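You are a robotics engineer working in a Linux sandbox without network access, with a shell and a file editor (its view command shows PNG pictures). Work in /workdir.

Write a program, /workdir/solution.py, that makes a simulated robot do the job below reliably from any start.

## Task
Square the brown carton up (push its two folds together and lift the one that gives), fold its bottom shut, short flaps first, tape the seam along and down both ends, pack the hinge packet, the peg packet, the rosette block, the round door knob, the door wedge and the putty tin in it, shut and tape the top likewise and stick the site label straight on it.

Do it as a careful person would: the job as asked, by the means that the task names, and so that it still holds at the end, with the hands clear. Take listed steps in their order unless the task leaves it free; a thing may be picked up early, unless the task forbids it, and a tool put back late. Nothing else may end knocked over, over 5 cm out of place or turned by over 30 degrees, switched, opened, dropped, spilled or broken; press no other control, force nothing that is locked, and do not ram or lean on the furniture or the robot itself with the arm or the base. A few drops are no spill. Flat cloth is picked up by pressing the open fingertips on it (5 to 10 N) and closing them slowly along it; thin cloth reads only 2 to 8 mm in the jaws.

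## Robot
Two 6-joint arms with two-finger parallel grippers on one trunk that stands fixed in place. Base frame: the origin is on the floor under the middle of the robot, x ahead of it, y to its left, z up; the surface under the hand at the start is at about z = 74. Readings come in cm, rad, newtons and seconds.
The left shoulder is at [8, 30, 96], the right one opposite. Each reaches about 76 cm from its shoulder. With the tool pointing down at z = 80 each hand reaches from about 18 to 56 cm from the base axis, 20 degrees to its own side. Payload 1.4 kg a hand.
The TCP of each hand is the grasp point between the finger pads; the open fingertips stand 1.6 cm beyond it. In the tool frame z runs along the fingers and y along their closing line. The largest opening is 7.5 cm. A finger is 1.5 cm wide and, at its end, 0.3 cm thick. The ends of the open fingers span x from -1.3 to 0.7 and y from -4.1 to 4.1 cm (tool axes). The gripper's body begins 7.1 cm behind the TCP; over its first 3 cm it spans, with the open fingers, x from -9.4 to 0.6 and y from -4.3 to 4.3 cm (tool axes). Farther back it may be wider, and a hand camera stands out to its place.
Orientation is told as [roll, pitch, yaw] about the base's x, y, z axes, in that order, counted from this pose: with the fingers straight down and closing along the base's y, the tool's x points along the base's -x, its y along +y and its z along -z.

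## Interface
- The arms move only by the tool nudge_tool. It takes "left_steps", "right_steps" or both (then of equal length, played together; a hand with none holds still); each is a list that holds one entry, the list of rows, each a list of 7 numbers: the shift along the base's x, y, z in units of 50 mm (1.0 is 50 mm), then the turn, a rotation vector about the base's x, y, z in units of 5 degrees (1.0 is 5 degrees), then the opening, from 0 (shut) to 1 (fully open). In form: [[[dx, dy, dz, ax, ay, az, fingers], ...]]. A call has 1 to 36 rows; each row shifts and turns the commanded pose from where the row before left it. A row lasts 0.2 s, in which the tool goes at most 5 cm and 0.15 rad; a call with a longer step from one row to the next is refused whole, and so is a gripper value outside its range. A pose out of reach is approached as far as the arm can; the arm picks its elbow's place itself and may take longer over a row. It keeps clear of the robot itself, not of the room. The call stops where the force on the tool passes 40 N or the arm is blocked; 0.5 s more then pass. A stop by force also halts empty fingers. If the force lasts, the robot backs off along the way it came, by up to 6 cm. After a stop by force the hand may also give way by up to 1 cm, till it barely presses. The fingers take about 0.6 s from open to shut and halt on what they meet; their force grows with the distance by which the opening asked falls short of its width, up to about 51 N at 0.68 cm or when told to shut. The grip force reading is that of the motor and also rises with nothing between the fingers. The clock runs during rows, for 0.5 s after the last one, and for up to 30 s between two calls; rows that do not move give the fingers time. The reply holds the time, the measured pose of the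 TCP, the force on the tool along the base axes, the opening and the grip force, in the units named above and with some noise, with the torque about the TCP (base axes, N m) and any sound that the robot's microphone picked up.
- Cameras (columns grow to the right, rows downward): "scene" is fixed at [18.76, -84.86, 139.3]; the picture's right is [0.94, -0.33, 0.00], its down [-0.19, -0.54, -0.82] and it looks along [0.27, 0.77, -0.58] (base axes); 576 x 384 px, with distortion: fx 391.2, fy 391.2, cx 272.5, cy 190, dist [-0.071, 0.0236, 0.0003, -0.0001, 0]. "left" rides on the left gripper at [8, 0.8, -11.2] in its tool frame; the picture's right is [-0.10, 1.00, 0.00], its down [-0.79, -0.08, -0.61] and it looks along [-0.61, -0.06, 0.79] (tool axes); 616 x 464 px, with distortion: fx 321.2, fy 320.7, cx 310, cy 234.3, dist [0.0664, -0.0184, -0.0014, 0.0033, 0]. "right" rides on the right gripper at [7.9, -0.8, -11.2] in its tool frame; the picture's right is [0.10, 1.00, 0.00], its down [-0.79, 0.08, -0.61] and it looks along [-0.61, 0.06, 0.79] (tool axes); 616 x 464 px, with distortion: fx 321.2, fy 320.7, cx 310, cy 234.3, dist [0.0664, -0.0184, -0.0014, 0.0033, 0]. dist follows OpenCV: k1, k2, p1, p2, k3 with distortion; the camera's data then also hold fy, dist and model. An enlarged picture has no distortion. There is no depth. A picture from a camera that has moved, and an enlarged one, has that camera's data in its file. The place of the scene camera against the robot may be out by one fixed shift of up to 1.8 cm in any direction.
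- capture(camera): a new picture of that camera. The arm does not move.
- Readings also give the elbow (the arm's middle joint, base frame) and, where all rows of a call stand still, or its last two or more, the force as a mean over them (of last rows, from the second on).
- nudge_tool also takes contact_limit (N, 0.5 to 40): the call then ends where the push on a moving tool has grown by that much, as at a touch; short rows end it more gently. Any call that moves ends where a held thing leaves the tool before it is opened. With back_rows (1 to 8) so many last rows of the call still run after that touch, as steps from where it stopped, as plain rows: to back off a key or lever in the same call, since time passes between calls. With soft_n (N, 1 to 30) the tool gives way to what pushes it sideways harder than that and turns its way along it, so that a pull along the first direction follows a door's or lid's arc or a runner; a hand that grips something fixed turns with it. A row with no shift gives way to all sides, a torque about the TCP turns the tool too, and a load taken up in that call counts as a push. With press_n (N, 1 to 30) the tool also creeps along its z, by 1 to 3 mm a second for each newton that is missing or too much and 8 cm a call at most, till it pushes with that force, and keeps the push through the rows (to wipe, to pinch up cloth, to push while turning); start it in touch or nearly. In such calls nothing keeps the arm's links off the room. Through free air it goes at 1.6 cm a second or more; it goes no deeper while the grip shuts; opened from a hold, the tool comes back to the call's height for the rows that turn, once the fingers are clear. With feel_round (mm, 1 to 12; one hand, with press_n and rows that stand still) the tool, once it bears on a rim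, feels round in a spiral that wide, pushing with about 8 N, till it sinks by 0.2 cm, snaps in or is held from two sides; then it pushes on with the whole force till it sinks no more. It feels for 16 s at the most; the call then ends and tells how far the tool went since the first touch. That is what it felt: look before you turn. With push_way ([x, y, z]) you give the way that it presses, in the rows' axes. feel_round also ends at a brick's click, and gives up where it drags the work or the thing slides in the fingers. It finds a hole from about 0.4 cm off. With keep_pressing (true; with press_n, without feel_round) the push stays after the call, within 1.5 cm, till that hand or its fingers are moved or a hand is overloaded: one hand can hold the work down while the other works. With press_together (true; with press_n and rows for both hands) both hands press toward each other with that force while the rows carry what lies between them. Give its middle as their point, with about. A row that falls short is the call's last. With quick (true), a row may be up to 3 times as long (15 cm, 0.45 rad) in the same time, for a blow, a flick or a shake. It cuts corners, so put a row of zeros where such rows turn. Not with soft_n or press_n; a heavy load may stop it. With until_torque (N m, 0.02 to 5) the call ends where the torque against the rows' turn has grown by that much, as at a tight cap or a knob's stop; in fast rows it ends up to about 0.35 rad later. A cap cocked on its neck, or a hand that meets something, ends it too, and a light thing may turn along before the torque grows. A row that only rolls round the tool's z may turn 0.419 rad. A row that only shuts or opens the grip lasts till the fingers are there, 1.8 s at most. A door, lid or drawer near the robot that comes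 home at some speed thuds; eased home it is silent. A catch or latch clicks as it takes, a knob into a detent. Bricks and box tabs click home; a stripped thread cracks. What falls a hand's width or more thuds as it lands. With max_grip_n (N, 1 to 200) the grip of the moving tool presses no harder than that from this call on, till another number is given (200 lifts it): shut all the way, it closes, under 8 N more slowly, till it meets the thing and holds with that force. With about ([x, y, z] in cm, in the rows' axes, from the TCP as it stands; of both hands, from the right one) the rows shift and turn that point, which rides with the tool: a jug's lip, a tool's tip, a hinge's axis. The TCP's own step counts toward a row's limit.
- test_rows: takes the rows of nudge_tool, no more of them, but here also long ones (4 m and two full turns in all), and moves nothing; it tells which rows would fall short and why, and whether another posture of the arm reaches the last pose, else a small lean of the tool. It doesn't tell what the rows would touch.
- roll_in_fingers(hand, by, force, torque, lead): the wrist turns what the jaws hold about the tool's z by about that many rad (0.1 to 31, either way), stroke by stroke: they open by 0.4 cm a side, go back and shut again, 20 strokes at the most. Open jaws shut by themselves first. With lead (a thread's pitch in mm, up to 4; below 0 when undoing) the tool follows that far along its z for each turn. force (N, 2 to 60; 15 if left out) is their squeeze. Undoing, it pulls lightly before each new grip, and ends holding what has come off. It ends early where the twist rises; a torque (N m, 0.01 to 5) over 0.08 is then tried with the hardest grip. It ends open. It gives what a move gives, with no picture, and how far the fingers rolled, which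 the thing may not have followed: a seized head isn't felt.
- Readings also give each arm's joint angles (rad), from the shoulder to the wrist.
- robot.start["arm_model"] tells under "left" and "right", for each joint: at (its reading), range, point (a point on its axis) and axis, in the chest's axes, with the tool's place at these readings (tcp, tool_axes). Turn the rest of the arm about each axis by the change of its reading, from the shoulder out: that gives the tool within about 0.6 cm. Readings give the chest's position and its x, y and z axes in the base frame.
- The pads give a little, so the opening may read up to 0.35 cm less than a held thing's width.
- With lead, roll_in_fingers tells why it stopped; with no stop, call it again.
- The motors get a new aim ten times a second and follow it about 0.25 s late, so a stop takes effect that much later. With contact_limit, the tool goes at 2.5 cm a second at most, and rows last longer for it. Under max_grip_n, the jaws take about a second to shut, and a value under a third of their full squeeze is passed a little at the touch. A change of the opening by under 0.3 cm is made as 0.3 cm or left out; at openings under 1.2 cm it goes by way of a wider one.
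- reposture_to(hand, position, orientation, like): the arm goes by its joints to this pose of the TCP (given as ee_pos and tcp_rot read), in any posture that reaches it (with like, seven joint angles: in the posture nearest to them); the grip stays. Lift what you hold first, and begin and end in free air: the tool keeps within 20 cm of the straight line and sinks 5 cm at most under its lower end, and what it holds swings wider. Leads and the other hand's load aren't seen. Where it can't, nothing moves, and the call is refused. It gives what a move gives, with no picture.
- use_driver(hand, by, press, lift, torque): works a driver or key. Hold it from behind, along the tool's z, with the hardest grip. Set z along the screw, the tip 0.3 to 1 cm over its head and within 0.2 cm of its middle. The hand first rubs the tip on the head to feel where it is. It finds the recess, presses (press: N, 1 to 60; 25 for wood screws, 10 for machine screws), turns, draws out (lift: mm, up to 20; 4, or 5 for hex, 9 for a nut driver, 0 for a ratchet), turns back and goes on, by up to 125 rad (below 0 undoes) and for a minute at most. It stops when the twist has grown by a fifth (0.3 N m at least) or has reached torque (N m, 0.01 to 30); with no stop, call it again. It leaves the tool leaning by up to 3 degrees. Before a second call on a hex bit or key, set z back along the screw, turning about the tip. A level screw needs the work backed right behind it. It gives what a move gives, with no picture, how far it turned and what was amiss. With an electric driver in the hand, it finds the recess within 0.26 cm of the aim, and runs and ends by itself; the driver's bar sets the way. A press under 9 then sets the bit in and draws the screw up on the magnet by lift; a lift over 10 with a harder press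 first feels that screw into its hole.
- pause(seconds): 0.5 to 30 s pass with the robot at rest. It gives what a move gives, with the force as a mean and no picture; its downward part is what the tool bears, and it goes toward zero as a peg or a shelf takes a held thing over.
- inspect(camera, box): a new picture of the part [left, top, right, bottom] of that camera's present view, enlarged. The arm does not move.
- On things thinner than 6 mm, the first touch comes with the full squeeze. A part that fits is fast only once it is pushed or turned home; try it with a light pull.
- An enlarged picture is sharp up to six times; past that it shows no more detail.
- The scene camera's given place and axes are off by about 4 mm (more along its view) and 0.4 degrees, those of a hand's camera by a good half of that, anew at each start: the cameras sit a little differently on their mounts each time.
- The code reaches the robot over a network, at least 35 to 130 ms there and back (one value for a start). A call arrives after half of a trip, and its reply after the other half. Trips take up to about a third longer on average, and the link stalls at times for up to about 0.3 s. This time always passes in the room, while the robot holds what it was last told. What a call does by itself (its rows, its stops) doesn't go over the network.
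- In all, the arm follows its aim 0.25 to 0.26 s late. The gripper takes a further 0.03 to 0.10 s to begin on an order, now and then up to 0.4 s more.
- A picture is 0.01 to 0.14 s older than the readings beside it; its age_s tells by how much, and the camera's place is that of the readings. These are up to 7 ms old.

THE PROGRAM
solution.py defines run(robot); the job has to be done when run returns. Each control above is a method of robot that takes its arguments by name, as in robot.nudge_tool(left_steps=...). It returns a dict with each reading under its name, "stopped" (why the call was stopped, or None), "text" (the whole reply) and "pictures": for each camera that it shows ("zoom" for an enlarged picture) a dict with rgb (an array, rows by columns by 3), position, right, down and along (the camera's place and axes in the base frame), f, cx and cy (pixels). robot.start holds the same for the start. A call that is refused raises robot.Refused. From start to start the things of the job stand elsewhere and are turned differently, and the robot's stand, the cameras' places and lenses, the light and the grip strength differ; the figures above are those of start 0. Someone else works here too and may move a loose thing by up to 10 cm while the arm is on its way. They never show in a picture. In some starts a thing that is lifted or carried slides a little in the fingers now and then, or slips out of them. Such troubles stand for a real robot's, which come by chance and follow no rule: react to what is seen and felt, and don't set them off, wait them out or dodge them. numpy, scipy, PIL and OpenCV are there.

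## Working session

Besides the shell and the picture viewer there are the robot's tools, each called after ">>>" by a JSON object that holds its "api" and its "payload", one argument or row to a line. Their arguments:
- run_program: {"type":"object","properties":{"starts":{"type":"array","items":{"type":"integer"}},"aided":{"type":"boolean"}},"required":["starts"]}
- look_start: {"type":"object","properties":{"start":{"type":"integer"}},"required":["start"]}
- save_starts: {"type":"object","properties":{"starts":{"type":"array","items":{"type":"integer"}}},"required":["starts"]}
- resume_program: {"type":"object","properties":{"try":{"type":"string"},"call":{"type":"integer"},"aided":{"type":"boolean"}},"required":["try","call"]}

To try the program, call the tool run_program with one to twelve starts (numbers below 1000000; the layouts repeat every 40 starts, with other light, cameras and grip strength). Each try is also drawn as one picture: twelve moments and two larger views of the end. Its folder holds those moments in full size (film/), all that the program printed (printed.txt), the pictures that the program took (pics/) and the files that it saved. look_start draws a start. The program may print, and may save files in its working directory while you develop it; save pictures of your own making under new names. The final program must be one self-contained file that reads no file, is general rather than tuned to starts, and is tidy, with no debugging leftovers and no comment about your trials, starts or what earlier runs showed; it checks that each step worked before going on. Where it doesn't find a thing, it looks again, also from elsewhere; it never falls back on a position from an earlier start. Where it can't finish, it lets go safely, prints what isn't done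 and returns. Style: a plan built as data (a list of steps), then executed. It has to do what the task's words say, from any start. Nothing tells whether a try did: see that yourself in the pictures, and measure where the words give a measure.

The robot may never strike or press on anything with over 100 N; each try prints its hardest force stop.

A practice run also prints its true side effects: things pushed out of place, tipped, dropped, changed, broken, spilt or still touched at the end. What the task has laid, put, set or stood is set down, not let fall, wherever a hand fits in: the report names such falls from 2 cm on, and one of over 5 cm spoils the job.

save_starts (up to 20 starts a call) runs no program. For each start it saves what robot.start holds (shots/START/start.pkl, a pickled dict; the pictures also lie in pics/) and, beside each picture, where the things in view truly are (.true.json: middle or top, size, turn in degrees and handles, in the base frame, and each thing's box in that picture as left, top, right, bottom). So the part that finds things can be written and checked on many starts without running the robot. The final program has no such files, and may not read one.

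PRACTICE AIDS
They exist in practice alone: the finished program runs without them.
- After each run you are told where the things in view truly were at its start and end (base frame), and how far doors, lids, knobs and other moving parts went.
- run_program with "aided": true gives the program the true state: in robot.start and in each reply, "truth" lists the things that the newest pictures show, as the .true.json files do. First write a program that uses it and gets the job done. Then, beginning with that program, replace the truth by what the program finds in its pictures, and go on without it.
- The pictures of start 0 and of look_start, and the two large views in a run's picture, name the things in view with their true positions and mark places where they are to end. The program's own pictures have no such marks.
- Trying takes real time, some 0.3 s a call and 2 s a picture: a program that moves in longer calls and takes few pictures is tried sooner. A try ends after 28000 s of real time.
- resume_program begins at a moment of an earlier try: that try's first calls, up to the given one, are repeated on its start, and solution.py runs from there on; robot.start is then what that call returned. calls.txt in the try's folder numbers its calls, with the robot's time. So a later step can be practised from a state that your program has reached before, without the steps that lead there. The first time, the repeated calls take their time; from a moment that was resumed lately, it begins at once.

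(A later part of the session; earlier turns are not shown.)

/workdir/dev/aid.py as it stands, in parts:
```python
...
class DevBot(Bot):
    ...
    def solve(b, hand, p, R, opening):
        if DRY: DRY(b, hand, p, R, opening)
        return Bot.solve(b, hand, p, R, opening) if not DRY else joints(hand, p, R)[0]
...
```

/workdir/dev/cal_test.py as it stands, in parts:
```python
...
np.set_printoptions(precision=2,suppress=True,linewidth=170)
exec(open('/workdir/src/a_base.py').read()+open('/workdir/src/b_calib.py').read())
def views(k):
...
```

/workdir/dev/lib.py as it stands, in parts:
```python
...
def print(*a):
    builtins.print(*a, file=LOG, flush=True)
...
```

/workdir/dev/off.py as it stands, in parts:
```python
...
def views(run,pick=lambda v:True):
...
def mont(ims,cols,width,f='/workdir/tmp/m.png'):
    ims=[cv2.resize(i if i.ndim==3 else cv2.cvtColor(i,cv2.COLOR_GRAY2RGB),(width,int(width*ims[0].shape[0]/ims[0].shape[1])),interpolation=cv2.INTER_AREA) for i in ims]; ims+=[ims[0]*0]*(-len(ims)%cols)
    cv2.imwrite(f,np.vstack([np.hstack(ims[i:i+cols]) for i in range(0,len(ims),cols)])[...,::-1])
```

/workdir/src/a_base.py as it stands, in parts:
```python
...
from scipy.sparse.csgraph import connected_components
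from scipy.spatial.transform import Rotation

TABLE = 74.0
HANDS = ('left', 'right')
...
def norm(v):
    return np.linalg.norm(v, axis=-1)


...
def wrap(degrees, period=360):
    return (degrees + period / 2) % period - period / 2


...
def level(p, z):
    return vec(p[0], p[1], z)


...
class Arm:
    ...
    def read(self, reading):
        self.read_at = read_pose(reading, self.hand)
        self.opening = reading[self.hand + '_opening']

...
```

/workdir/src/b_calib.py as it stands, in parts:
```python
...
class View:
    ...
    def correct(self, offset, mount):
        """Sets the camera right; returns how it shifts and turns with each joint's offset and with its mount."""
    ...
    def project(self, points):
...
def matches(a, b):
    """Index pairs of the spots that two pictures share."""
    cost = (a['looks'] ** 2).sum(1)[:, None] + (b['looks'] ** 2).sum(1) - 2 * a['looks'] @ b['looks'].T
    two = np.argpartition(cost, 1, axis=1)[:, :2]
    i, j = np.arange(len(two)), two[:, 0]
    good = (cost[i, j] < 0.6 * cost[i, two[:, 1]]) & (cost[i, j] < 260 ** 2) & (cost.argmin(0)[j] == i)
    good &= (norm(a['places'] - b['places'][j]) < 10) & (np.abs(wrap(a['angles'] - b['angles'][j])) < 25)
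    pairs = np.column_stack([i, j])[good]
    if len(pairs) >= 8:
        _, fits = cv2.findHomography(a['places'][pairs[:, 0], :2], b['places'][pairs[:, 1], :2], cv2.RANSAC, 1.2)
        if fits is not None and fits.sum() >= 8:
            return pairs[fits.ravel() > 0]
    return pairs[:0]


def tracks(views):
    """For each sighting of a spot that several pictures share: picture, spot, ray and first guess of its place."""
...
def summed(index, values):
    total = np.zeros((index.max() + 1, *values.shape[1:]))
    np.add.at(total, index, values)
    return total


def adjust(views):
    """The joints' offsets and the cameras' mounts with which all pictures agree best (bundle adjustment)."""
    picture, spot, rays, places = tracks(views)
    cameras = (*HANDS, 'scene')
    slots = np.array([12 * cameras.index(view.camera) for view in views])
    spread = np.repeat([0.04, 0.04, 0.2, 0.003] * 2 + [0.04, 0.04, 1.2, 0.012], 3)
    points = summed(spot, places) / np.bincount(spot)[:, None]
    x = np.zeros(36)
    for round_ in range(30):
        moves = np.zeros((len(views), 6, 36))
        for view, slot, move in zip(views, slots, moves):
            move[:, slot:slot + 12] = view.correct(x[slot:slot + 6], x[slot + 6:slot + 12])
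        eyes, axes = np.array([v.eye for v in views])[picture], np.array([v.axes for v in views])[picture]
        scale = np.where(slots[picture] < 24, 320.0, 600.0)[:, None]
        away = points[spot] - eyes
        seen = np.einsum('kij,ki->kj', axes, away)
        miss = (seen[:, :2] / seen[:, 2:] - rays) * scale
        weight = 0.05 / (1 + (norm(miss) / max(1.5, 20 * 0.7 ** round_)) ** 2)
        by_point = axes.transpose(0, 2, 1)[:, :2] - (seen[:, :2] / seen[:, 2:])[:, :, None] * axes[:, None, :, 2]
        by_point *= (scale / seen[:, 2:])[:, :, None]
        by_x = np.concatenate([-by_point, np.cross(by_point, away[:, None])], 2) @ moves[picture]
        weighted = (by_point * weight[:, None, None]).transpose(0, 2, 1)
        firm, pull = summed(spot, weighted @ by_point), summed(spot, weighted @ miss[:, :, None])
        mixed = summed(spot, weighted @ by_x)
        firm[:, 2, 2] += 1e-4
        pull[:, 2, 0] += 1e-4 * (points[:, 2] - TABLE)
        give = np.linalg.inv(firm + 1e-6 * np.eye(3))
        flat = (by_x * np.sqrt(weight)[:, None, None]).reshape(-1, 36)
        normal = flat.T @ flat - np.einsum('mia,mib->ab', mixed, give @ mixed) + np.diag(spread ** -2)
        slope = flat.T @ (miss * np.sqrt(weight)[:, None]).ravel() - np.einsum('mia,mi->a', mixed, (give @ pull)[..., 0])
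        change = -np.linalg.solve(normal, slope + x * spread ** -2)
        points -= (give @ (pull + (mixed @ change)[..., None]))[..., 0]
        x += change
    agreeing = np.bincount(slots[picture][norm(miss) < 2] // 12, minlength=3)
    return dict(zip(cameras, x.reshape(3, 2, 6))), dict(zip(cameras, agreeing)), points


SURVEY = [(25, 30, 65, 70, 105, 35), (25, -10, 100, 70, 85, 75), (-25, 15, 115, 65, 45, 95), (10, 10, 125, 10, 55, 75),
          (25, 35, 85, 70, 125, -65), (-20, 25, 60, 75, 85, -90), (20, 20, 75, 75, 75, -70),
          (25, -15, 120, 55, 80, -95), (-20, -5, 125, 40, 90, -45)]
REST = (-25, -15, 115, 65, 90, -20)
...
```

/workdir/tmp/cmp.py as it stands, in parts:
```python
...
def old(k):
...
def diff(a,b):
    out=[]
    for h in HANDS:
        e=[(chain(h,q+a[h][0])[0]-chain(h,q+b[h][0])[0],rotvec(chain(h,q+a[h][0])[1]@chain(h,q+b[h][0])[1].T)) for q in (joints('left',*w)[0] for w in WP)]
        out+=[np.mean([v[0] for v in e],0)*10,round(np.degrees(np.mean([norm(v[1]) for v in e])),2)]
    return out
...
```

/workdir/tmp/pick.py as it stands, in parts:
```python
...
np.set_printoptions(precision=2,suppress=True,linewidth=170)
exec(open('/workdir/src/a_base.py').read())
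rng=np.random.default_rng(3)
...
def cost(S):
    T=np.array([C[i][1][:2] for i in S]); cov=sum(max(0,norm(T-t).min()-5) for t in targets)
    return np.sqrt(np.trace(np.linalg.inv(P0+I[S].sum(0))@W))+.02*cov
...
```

```bash
cd /workdir && python3 - <<'E'
s=open('src/b_calib.py').read()
s=s.replace("""        firm[:, 2, 2] += 1e-4
        pull[:, 2, 0] += 1e-4 * (points[:, 2] - TABLE)
""","""        height = points[:, 2] - TABLE
        on_table = 1e-4 + (round_ > 11) * TH * np.exp(-(height / max(0.25, 0.88 ** (round_ - 12))) ** 2)
        firm[:, 2, 2] += on_table
        pull[:, 2, 0] += on_table * height
""")
s=s.replace("""    two = np.argpartition(cost, 1, axis=1)[:, :2]
""","""    cost[np.abs(wrap(a['angles'][:, None] - b['angles'])) > 25] = 1e6
    cost[cdist(a['places'], b['places']) > 9] = 1e6
    two = np.argpartition(cost, 1, axis=1)[:, :2]
""").replace("""    good &= (norm(a['places'] - b['places'][j]) < 10) & (np.abs(wrap(a['angles'] - b['angles'][j])) < 25)
""","")
s+="TH=10\n"
open('src/b_calib.py','w').write(s)
s=open('src/a_base.py').read()
s=s.replace("from scipy.spatial.transform","from scipy.spatial.distance import cdist\nfrom scipy.spatial.transform")
open('src/a_base.py','w').write(s)
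E
cat > tmp/cmp2.py <<'E'
import sys; sys.path.insert(0,'/workdir/tmp')
from cmp import *
def plane(P):
    w=np.abs(P[:,2]-74)<1; A=np.column_stack([P[:,0]-50,P[:,1],np.ones(len(P))])
    for s in(.6,.4,.3,.2,.15,.15): c=np.linalg.lstsq(A[w],P[w,2]-74,rcond=None)[0]; w=np.abs(P[:,2]-74-A@c)<s
    return np.r_[np.degrees(c[:2]),c[2]],w.sum()
T0=off.tracks
for k in range(4):
    V,D=views(f'057_start{k}'); V=V[1:]; O=old(k); res={}
    for name,S in(('all',V+O),('old',O),('new',V)):
        for v in S: v.eye,v.axes=v.given
        tr=T0(S); off.tracks=lambda s:tr
        for th in(0,10):
            off.TH=th; x,n,P=adjust(S); res[name,th]=x
            print(k,name,th,list(n.values()),*plane(P),'|',*diff(x,res.get(('all',10),x)))
E
python3 tmp/cmp2.py
```

```text
0 all 0 [3162, 4647, 546] [-0.46  0.05 -0.16] 293 | [0. 0. 0.] 0.0 [0. 0. 0.] 0.0
0 all 10 [2857, 4304, 502] [-0.01  0.    0.  ] 1396 | [0. 0. 0.] 0.0 [0. 0. 0.] 0.0
0 old 0 [2148, 3690, 0] [-0.86  0.11 -0.2 ] 104 | [-2.84  0.63 -3.69] 0.5 [-2.78  0.74 -4.45] 0.78
0 old 10 [1916, 3441, 0] [-0.02  0.    0.  ] 887 | [-3.1  -4.04  0.78] 0.65 [-2.03 -0.93 -2.78] 0.7
0 new 0 [759, 771, 547] [-0.15 -0.01 -0.04] 223 | [1.98 2.1  0.47] 0.32 [3.03 1.29 2.42] 0.41
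0 new 10 [663, 636, 522] [-0.01 -0.    0.  ] 602 | [ 1.83  2.2  -0.  ] 0.33 [ 2.3  -0.78  2.37] 0.72
1 all 0 [5952, 6156, 620] [-0.29  0.19 -0.04] 208 | [0. 0. 0.] 0.0 [0. 0. 0.] 0.0
1 all 10 [5402, 5896, 573] [-0.01  0.    0.  ] 1283 | [0. 0. 0.] 0.0 [0. 0. 0.] 0.0
1 old 0 [3402, 4282, 0] [-0.48  0.13  0.  ] 67 | [-2.19 -2.39 -1.09] 0.23 [-1.69 -0.5  -3.02] 0.8
1 old 10 [2686, 4098, 0] [-0.01  0.01  0.  ] 914 | [-2.8  -0.7  -9.07] 0.88 [-3.23  3.91 -3.18] 1.0
1 new 0 [1365, 811, 547] [ 0.    0.06 -0.  ] 134 | [ 2.26 -4.73  4.18] 1.09 [ 1.07 -5.41  1.27] 1.03
1 new 10 [1141, 725, 492] [-0.    0.01  0.  ] 592 | [ 4.93 -8.26 -4.92] 1.11 [ 1.41 -7.37 -0.01] 1.2
2 all 0 [5831, 7312, 927] [-0.07  0.01 -0.02] 454 | [0. 0. 0.] 0.0 [0. 0. 0.] 0.0
2 all 10 [5511, 7020, 898] [-0.01  0.01  0.  ] 1353 | [0. 0. 0.] 0.0 [0. 0. 0.] 0.0
2 old 0 [2602, 4894, 0] [-0.63  0.06  0.11] 86 | [-2.54 -1.49 -2.21] 0.5 [-1.33  1.12 -4.21] 0.94
2 old 10 [2403, 4751, 0] [-0.01  0.    0.  ] 722 | [-3.38 -5.19 -1.23] 0.8 [-1.03  1.02 -2.07] 0.86
2 new 0 [1258, 1341, 880] [0.07 0.01 0.02] 353 | [ 5.92 -4.26 13.38] 2.01 [ 3.81 -3.43  9.34] 1.67
2 new 10 [1161, 1272, 872] [-0.  0.  0.] 554 | [ 6.2  -6.05  8.52] 1.92 [ 3.36 -5.78  4.28] 1.72
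3 all 0 [3856, 4446, 500] [-0.65  0.13 -0.09] 234 | [0. 0. 0.] 0.0 [0. 0. 0.] 0.0
3 all 10 [3396, 3875, 440] [-0.01  0.    0.  ] 1948 | [0. 0. 0.] 0.0 [0. 0. 0.] 0.0
3 old 0 [2436, 3196, 0] [-1.19  0.32  0.01] 159 | [-1.58  0.48 -2.4 ] 0.37 [-2.4   1.46 -4.74] 0.42
3 old 10 [2132, 2847, 0] [-0.01  0.    0.  ] 1428 | [-0.29  1.48  1.04] 0.35 [-0.99  1.92  1.41] 0.51
3 new 0 [1108, 1041, 393] [-0.45  0.36 -0.12] 122 | [-0.1  -0.21 -2.34] 0.34 [-0.19 -0.58 -4.91] 0.33
3 new 10 [916, 824, 358] [-0.01  0.    0.  ] 764 | [-0.07 -1.57  0.76] 0.34 [-0.23 -2.96 -1.55] 0.33
```

```bash
cd /workdir && python3 - <<'E'
s=open('src/b_calib.py').read()
i=s.index("def adjust(views)"); j=s.index("SURVEY = ")
s=s[:i]+'''def adjust(views):
    """The joints' offsets and the cameras' mounts with which all pictures agree best (bundle adjustment).

    Each hand picture also gets a little play of its own; the spots that lie on the table set the level.
    """
    picture, spot, rays, places = tracks(views)
    cameras = (*HANDS, 'scene')
    slots = np.array([12 * cameras.index(view.camera) for view in views])
    spread = np.r_[np.tile(np.r_[OFFSET_SPREAD, [0.15] * 3, [0.003] * 3], 2), [0.01] * 6, [1.2] * 3, [0.012] * 3,
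                   np.tile([0.05] * 3 + [0.0025] * 3, len(views))]
    points = summed(spot, places) / np.bincount(spot)[:, None]
    x = np.zeros(len(spread))
    play = x[36:].reshape(-1, 6)
    for round_ in range(30):
        moves = np.zeros((len(views), 6, len(x)))
        for k, (view, slot) in enumerate(zip(views, slots)):
            moves[k, :, slot:slot + 12] = view.correct(x[slot:slot + 6], x[slot + 6:slot + 12] + play[k])
            moves[k, :, 36 + 6 * k:42 + 6 * k] = moves[k, :, slot + 6:slot + 12] * (view.camera in HANDS)
        eyes, axes = np.array([v.eye for v in views])[picture], np.array([v.axes for v in views])[picture]
        scale = np.where(slots[picture] < 24, 320.0, 600.0)[:, None]
        away = points[spot] - eyes
        seen = np.einsum('kij,ki->kj', axes, away)
        miss = (seen[:, :2] / seen[:, 2:] - rays) * scale
        weight = 1 / (1 + (norm(miss) / max(0.8, 20 * 0.7 ** round_)) ** 2)
        by_point = axes.transpose(0, 2, 1)[:, :2] - (seen[:, :2] / seen[:, 2:])[:, :, None] * axes[:, None, :, 2]
        by_point *= (scale / seen[:, 2:])[:, :, None]
        by_x = np.concatenate([-by_point, np.cross(by_point, away[:, None])], 2) @ moves[picture]
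        weighted = (by_point * weight[:, None, None]).transpose(0, 2, 1)
        firm, pull, mixed = (summed(spot, weighted @ m) for m in (by_point, miss[:, :, None], by_x))
        height = points[:, 2] - TABLE
        on_table = 1e-3 + (round_ > 11) * TH * np.exp(-(height / max(0.25, 0.88 ** (round_ - 12))) ** 2)
        firm[:, 2, 2] += on_table
        pull[:, 2, 0] += on_table * height
        give = np.linalg.inv(firm + 1e-5 * np.eye(3))
        root = np.repeat(np.sqrt(weight), 2)
        flat, shared = by_x.reshape(-1, len(x)) * root[:, None], mixed.reshape(-1, len(x)).T
        normal = flat.T @ flat - shared @ (give @ mixed).reshape(-1, len(x)) + np.diag(spread ** -2)
        slope = flat.T @ (miss.ravel() * root) - shared @ (give @ pull).ravel() + x * spread ** -2
        change = -np.linalg.solve(normal, slope)
        points -= (give @ (pull + (mixed @ change)[..., None]))[..., 0]
        x += change
    agreeing = np.bincount(slots[picture][norm(miss) < 1.5] // 12, minlength=3)
    return dict(zip(cameras, x[:36].reshape(3, 2, 6))), dict(zip(cameras, agreeing)), points


OFFSET_SPREAD = np.radians([1.5, 1.0, 1.0, 3.0, 2.0, 2.0])
'''+s[j:]
open('src/b_calib.py','w').write(s)
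E
sed -i 's/for th in(0,10):/for th in(3,0):/; s/(.all.,10)/("all",3)/; s/,x)))$/,x)),np.degrees(x["right"][0]))/' tmp/cmp2.py; python3 tmp/cmp2.py
```

```text
0 all 3 [3422, 4768, 528] [-0.08 -0.   -0.  ] 581 | [0. 0. 0.] 0.0 [0. 0. 0.] 0.0 [-0.81 -0.06  0.58  3.16 -2.46 -0.26]
0 all 0 [3432, 4766, 529] [-0.23 -0.02 -0.04] 362 | [-0.05  0.17  0.24] 0.04 [0.04 0.26 0.13] 0.04 [-0.78 -0.03  0.5   3.25 -2.47 -0.24]
0 old 3 [2258, 3737, 0] [-0.42 -0.05  0.03] 249 | [-0.77 -2.66 -0.47] 0.27 [-2.03 -1.38  0.53] 0.51 [-1.05 -0.57  1.38  2.89 -2.65  0.03]
0 old 0 [2257, 3742, 0] [-1.45 -0.16  0.02] 174 | [-1.05 -2.35 -1.41] 0.29 [-2.27 -1.24 -0.31] 0.55 [-1.02 -0.41  1.31  2.94 -2.65  0.05]
0 new 3 [778, 803, 537] [-0.09  0.   -0.02] 299 | [ 1.41  2.95 -0.53] 0.32 [2.22 2.21 0.43] 0.22 [-0.52  0.38 -0.32  3.53 -2.3  -0.13]
0 new 0 [781, 805, 538] [-0.77 -0.05 -0.24] 196 | [ 1.13  3.11 -2.7 ] 0.42 [ 1.86  2.09 -1.6 ] 0.23 [-0.52  0.66 -0.28  3.39 -2.29 -0.11]
1 all 3 [6445, 6223, 598] [-0.02  0.    0.01] 395 | [0. 0. 0.] 0.0 [0. 0. 0.] 0.0 [ 1.03 -0.47  1.48 -1.83 -0.92  0.75]
1 all 0 [6447, 6234, 601] [-1.1  -0.12  0.56] 184 | [ 0.34 -0.16  1.94] 0.13 [0.37 0.34 1.9 ] 0.13 [ 1.07 -0.69  1.38 -1.65 -0.93  0.78]
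1 old 3 [3510, 4225, 0] [-0.13 -0.04  0.05] 244 | [-1.9   0.06 -7.41] 1.12 [-1.83  2.75 -4.11] 1.05 [ 1.38  0.35  1.07 -1.48 -0.97  1.45]
1 old 0 [3513, 4226, 0] [-1.67 -0.58  0.5 ] 94 | [-1.18 -0.37 -4.79] 0.92 [-1.17  3.1  -1.4 ] 0.93 [ 1.41  0.07  0.85 -1.15 -0.98  1.5 ]
1 new 3 [1391, 863, 525] [-0.04  0.03 -0.  ] 243 | [7.26 5.5  3.58] 1.71 [10.91 -5.49  1.3 ] 1.47 [ 0.15  0.41 -0.28 -2.02 -0.6   0.02]
1 new 0 [1393, 864, 527] [-0.63  0.28 -0.11] 139 | [7.13 5.9  3.04] 1.66 [10.98 -5.32  0.36] 1.45 [ 0.16  0.55 -0.28 -2.16 -0.6   0.05]
2 all 3 [6397, 7613, 904] [0.04 0.   0.01] 512 | [0. 0. 0.] 0.0 [0. 0. 0.] 0.0 [ 1.85 -1.06  0.49  3.34 -0.58  1.36]
2 all 0 [6398, 7618, 906] [ 0.02 -0.    0.01] 342 | [ 0.21 -0.01  1.76] 0.12 [0.07 0.5  2.17] 0.2 [ 1.9  -1.4   0.52  3.45 -0.63  1.38]
2 old 3 [2905, 4887, 0] [0.05 0.01 0.03] 172 | [-1.86  0.75 -5.48] 1.08 [-0.53  1.99 -4.12] 0.76 [ 2.09 -0.16 -0.01  3.51 -0.58  1.85]
2 old 0 [2906, 4896, 0] [ 0.39 -0.11  0.74] 60 | [-0.58  0.26 -0.32] 0.67 [0.46 2.48 0.74] 0.49 [ 2.12 -0.74 -0.24  3.95 -0.62  1.91]
2 new 3 [1342, 1486, 873] [0.02 0.01 0.01] 431 | [ 8.49  2.83 -5.31] 1.88 [ 9.69 -7.87 -8.64] 1.69 [ 0.76  0.62 -0.21  1.48  0.28  1.05]
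2 new 0 [1340, 1487, 874] [0.02 0.01 0.01] 362 | [ 8.57  2.82 -4.48] 1.93 [ 9.77 -7.91 -7.92] 1.72 [ 0.75  0.5  -0.18  1.49  0.25  1.02]
3 all 3 [4045, 4527, 481] [-0.06  0.02  0.01] 711 | [0. 0. 0.] 0.0 [0. 0. 0.] 0.0 [ 1.89  0.62 -0.6  -2.15  2.2  -0.34]
3 all 0 [4055, 4544, 481] [-0.81  0.26 -0.14] 324 | [-0.41  0.19 -1.79] 0.19 [-0.38 -0.02 -1.96] 0.2 [ 1.88  0.9  -0.59 -2.24  2.17 -0.32]
3 old 3 [2561, 3199, 0] [-0.03  0.02  0.01] 556 | [-0.   -1.24 -0.05] 0.19 [-1.17 -0.65 -0.14] 0.16 [ 1.79  0.34 -0.04 -2.48  2.05 -0.33]
3 old 0 [2564, 3214, 0] [-0.95  0.37 -0.02] 200 | [-0.49 -1.11 -1.91] 0.23 [-1.69 -0.69 -2.22] 0.26 [ 1.78  0.63 -0.02 -2.57  2.   -0.32]
3 new 3 [1095, 1013, 384] [-0.3   0.17 -0.05] 227 | [-0.56  0.17 -0.73] 0.17 [-0.34 -1.12 -1.38] 0.18 [ 1.74  0.69 -0.37 -2.38  2.18 -0.32]
3 new 0 [1099, 1012, 385] [-0.56  0.4  -0.2 ] 134 | [-0.81  0.45 -3.03] 0.37 [-0.59 -1.11 -3.94] 0.34 [ 1.73  1.07 -0.38 -2.55  2.16 -0.29]
```

```bash
cd /workdir && cat > tmp/cmp3.py <<'E'
import sys; sys.path.insert(0,'/workdir/tmp')
from cmp import *
src=open('/workdir/src/b_calib.py').read(); i=src.index('def adjust'); j=src.index('OFFSET_SPREAD =')
exec(src[i:j].replace("        x += change\n","        x += change\n        if round_%4==1: print(round_,np.degrees(x[12:18]),x[18:21],np.median(norm(miss)).round(2),np.median(points[:,2]).round(2))\n").replace("    agreeing =","    print(np.degrees(np.sqrt(np.diag(np.linalg.inv(normal))))[12:18]); [print(v.camera[0],(picture==k).sum(),play[k,:3]*10,np.degrees(play[k,3:])) for k,v in enumerate(views)]\n    agreeing ="),off.__dict__)
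off.TH=3
V,D=views('057_start2'); V=V[1:]
for v in V: v.eye,v.axes=v.given
off.adjust(V)
E
python3 tmp/cmp3.py
```

```text
1 [ 0.75 -1.13  1.18  1.7  -0.28  1.01] [ 0.23  0.19 -0.32] 4.0 74.0
5 [ 1.27 -1.17  1.47  1.52 -0.2   1.15] [ 0.21  0.29 -0.2 ] 0.22 74.0
9 [ 1.49 -0.93  0.93  1.62  0.16  0.98] [ 0.2   0.23 -0.18] 0.21 74.0
13 [ 1.3   0.23 -0.07  1.72  0.36  1.17] [ 0.17  0.09 -0.3 ] 0.17 73.87
17 [ 0.94  0.54 -0.27  1.63  0.3   1.08] [ 0.12  0.09 -0.38] 0.17 73.77
21 [ 0.82  0.57 -0.25  1.58  0.29  1.08] [ 0.11  0.08 -0.39] 0.16 73.67
25 [ 0.78  0.61 -0.22  1.51  0.28  1.07] [ 0.1   0.08 -0.39] 0.16 73.51
29 [ 0.76  0.62 -0.21  1.48  0.28  1.05] [ 0.1   0.08 -0.39] 0.16 73.43
[0.19 0.25 0.32 0.24 0.11 0.22]
s 265 [0. 0. 0.] [0. 0. 0.]
s 386 [0. 0. 0.] [0. 0. 0.]
s 270 [0. 0. 0.] [0. 0. 0.]
l 127 [-0.2   0.05  0.13] [ 0.06 -0.16 -0.05]
r 169 [ 0.44 -0.23  0.05] [0.05 0.3  0.06]
l 80 [ 0.37 -0.16 -0.24] [0.13 0.21 0.1 ]
r 105 [-0.04  0.13 -0.11] [-0.1  -0.06 -0.21]
l 343 [-0.05 -0.1   0.33] [-0.   -0.19  0.28]
r 397 [-0.34 -0.07  0.75] [ 0.1   0.06 -0.23]
l 45 [0.24 0.32 0.07] [-0.21  0.13 -0.16]
r 84 [-0.18  0.    0.17] [-0.1  -0.2   0.01]
l 72 [-0.23  0.25  0.44] [-0.21 -0.14 -0.1 ]
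r 92 [ 0.46 -0.04  0.42] [-0.08  0.2   0.19]
l 104 [ 0.24  0.13 -0.02] [-0.17  0.21 -0.02]
r 76 [-0.25 -0.11 -0.02] [-0.01 -0.16  0.08]
l 238 [-0.81 -0.1  -0.23] [ 0.33 -1.   -0.2 ]
r 302 [ 0.71  0.16 -0.82] [0.19 1.   0.1 ]
l 304 [ 1.08 -0.39 -1.17] [ 0.54  1.08 -0.1 ]
r 344 [-0.95 -0.4  -0.8 ] [ 0.44 -1.17  0.2 ]
l 109 [-0.59  0.28  0.17] [-0.15 -0.24  0.17]
r 65 [ 0.26  0.66 -0.07] [-0.35  0.18 -0.1 ]
```

```bash
cd /workdir && cat > tmp/cmp4.py <<'E'
import sys; sys.path.insert(0,'/workdir/tmp')
from cmp import *
V,D=views('057_start2'); V=V[1:]
for v in V: v.eye,v.axes=v.given
pic,spot,rays,pl=tracks(V); ims=[]
for k in(15,16,17,18):
    im=V[k].rgb.copy()
    for i in np.where(pic==k)[0]:
        o=pic[spot==spot[i]]; u=V[k].project(pl[i]).astype(int)
        col=(255,0,0) if len(o)==2 and abs(o[0]-o[1])==1 else (0,255,0) if len(o)==2 and abs(o[0]-o[1])==2 else (0,0,255)
        cv2.circle(im,tuple(u),2,col,-1)
    ims.append(im)
mont(ims,2,616)
E
python3 tmp/cmp4.py
```

```text
(no output)
```

View /workdir/tmp/m.png

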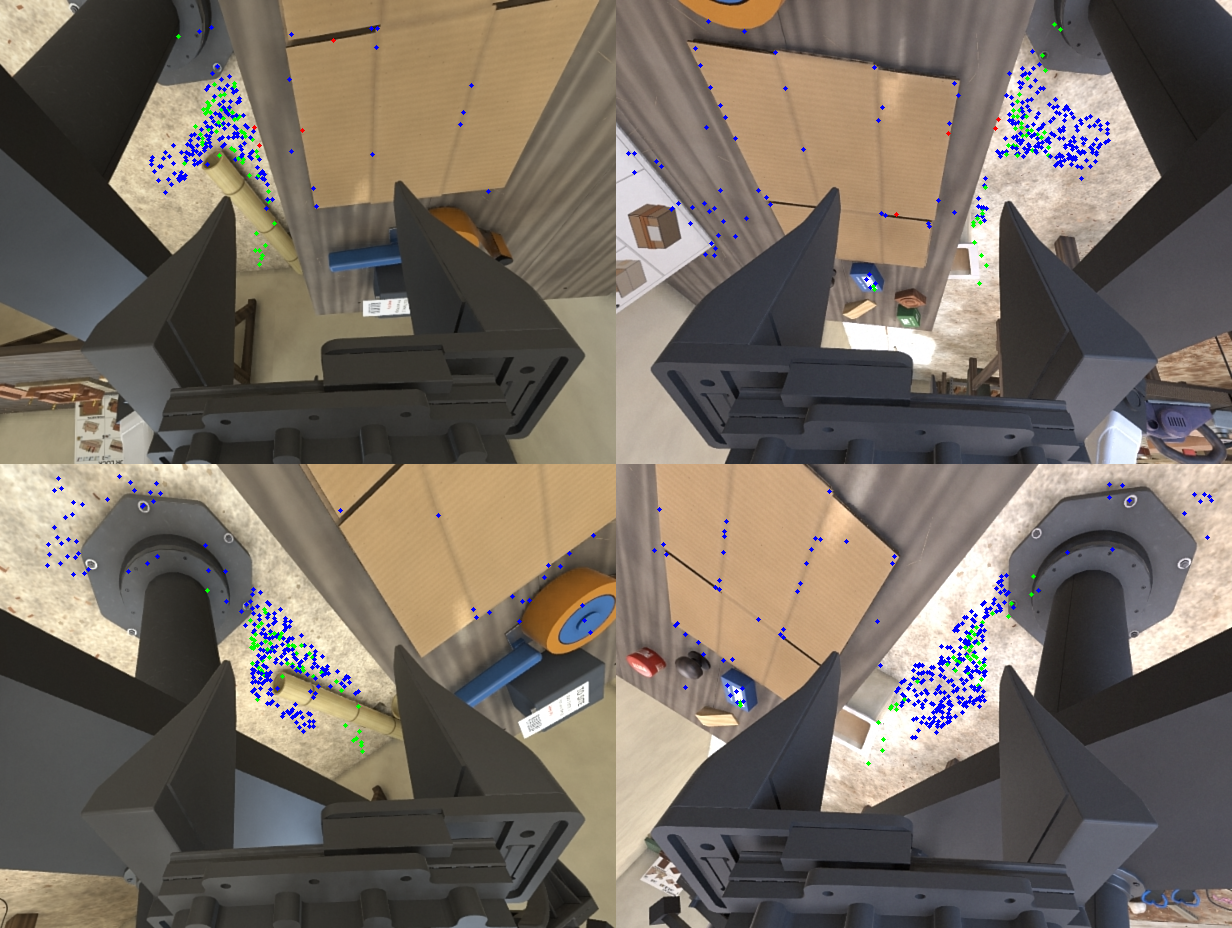

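```bash
cd /workdir && python3 - <<'E'
s=open('src/b_calib.py').read()
s=s.replace("""        on_table = 1e-3 + (round_ > 11) * TH * np.exp(-(height / max(0.25, 0.88 ** (round_ - 12))) ** 2)
        firm[:, 2, 2] += on_table
        pull[:, 2, 0] += on_table * height
        give = np.linalg.inv(firm + 1e-5 * np.eye(3))""","""        on_table = (round_ > 17) * TH * np.exp(-(height / 0.25) ** 2)
        firm[:, 2, 2] += on_table + max(1e-4, 0.3 * 0.5 ** round_)
        pull[:, 2, 0] += on_table * height
        give = np.linalg.inv(firm + 1e-5 * np.eye(3))""")
open('src/b_calib.py','w').write(s)
E
sed -i 's/for th in(3,0):/for th in(0,):/; s/("all",3)/("all",0)/' tmp/cmp2.py; python3 tmp/cmp2.py
```

```text
0 all 0 [3451, 4961, 534] [-1.1  -0.05 -0.1 ] 274 | [0. 0. 0.] 0.0 [0. 0. 0.] 0.0 [-0.61  0.4   0.17  2.93 -2.37 -0.27]
0 old 0 [2266, 3822, 0] [-1.3  -0.06 -0.13] 189 | [ 0.21  0.62 -0.48] 0.15 [-0.19  0.56 -0.22] 0.14 [-0.56  0.45  0.16  2.92 -2.48 -0.29]
0 new 0 [793, 828, 539] [-0.86 -0.01 -0.06] 111 | [0.8  0.01 1.13] 0.12 [ 0.73 -1.14  2.3 ] 0.19 [-0.75  0.13  0.01  3.25 -2.32 -0.43]
1 all 0 [6855, 6747, 613] [-0.59  0.3  -0.13] 198 | [0. 0. 0.] 0.0 [0. 0. 0.] 0.0 [ 0.81  0.4   0.07 -2.38 -0.59  0.68]
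1 old 0 [3625, 4495, 0] [-0.76  0.18  0.05] 107 | [ 0.13 -0.6  -0.96] 0.13 [-0.76  0.07 -0.4 ] 0.1 [ 0.81  0.35  0.28 -2.49 -0.67  0.69]
1 new 0 [1453, 905, 539] [-0.6   0.17  0.13] 66 | [0.78 1.66 1.69] 0.16 [ 1.26 -0.3   1.61] 0.22 [ 0.78  0.34 -0.23 -2.16 -0.49  0.58]
2 all 0 [6927, 8155, 923] [-0.58  0.3   0.02] 243 | [0. 0. 0.] 0.0 [0. 0. 0.] 0.0 [ 1.24  0.06  0.46  1.08 -0.09  1.28]
2 old 0 [3083, 5243, 0] [-0.99  0.24  0.08] 152 | [ 0.56 -0.62 -0.9 ] 0.13 [ 0.17  0.02 -0.39] 0.15 [ 1.25  0.22  0.26  1.25 -0.05  1.33]
2 new 0 [1380, 1548, 891] [-1.02  0.23  0.43] 34 | [1.38 0.32 1.89] 0.13 [ 1.04 -1.16  1.81] 0.25 [ 1.1  -0.13  0.29  1.31  0.01  1.08]
3 all 0 [4054, 4550, 481] [-0.87  0.16 -0.12] 319 | [0. 0. 0.] 0.0 [0. 0. 0.] 0.0 [ 1.86  0.74 -0.55 -2.24  2.18 -0.34]
3 old 0 [2565, 3217, 0] [-0.95  0.32  0.05] 219 | [-0.1  -1.07 -0.1 ] 0.17 [-1.45 -0.47 -0.07] 0.17 [ 1.78  0.44  0.03 -2.53  2.   -0.31]
3 new 0 [1101, 1013, 387] [-0.93  0.36 -0.22] 120 | [-0.34  0.23 -0.77] 0.15 [-0.11 -1.25 -1.35] 0.17 [ 1.7   0.81 -0.32 -2.5   2.18 -0.34]
```

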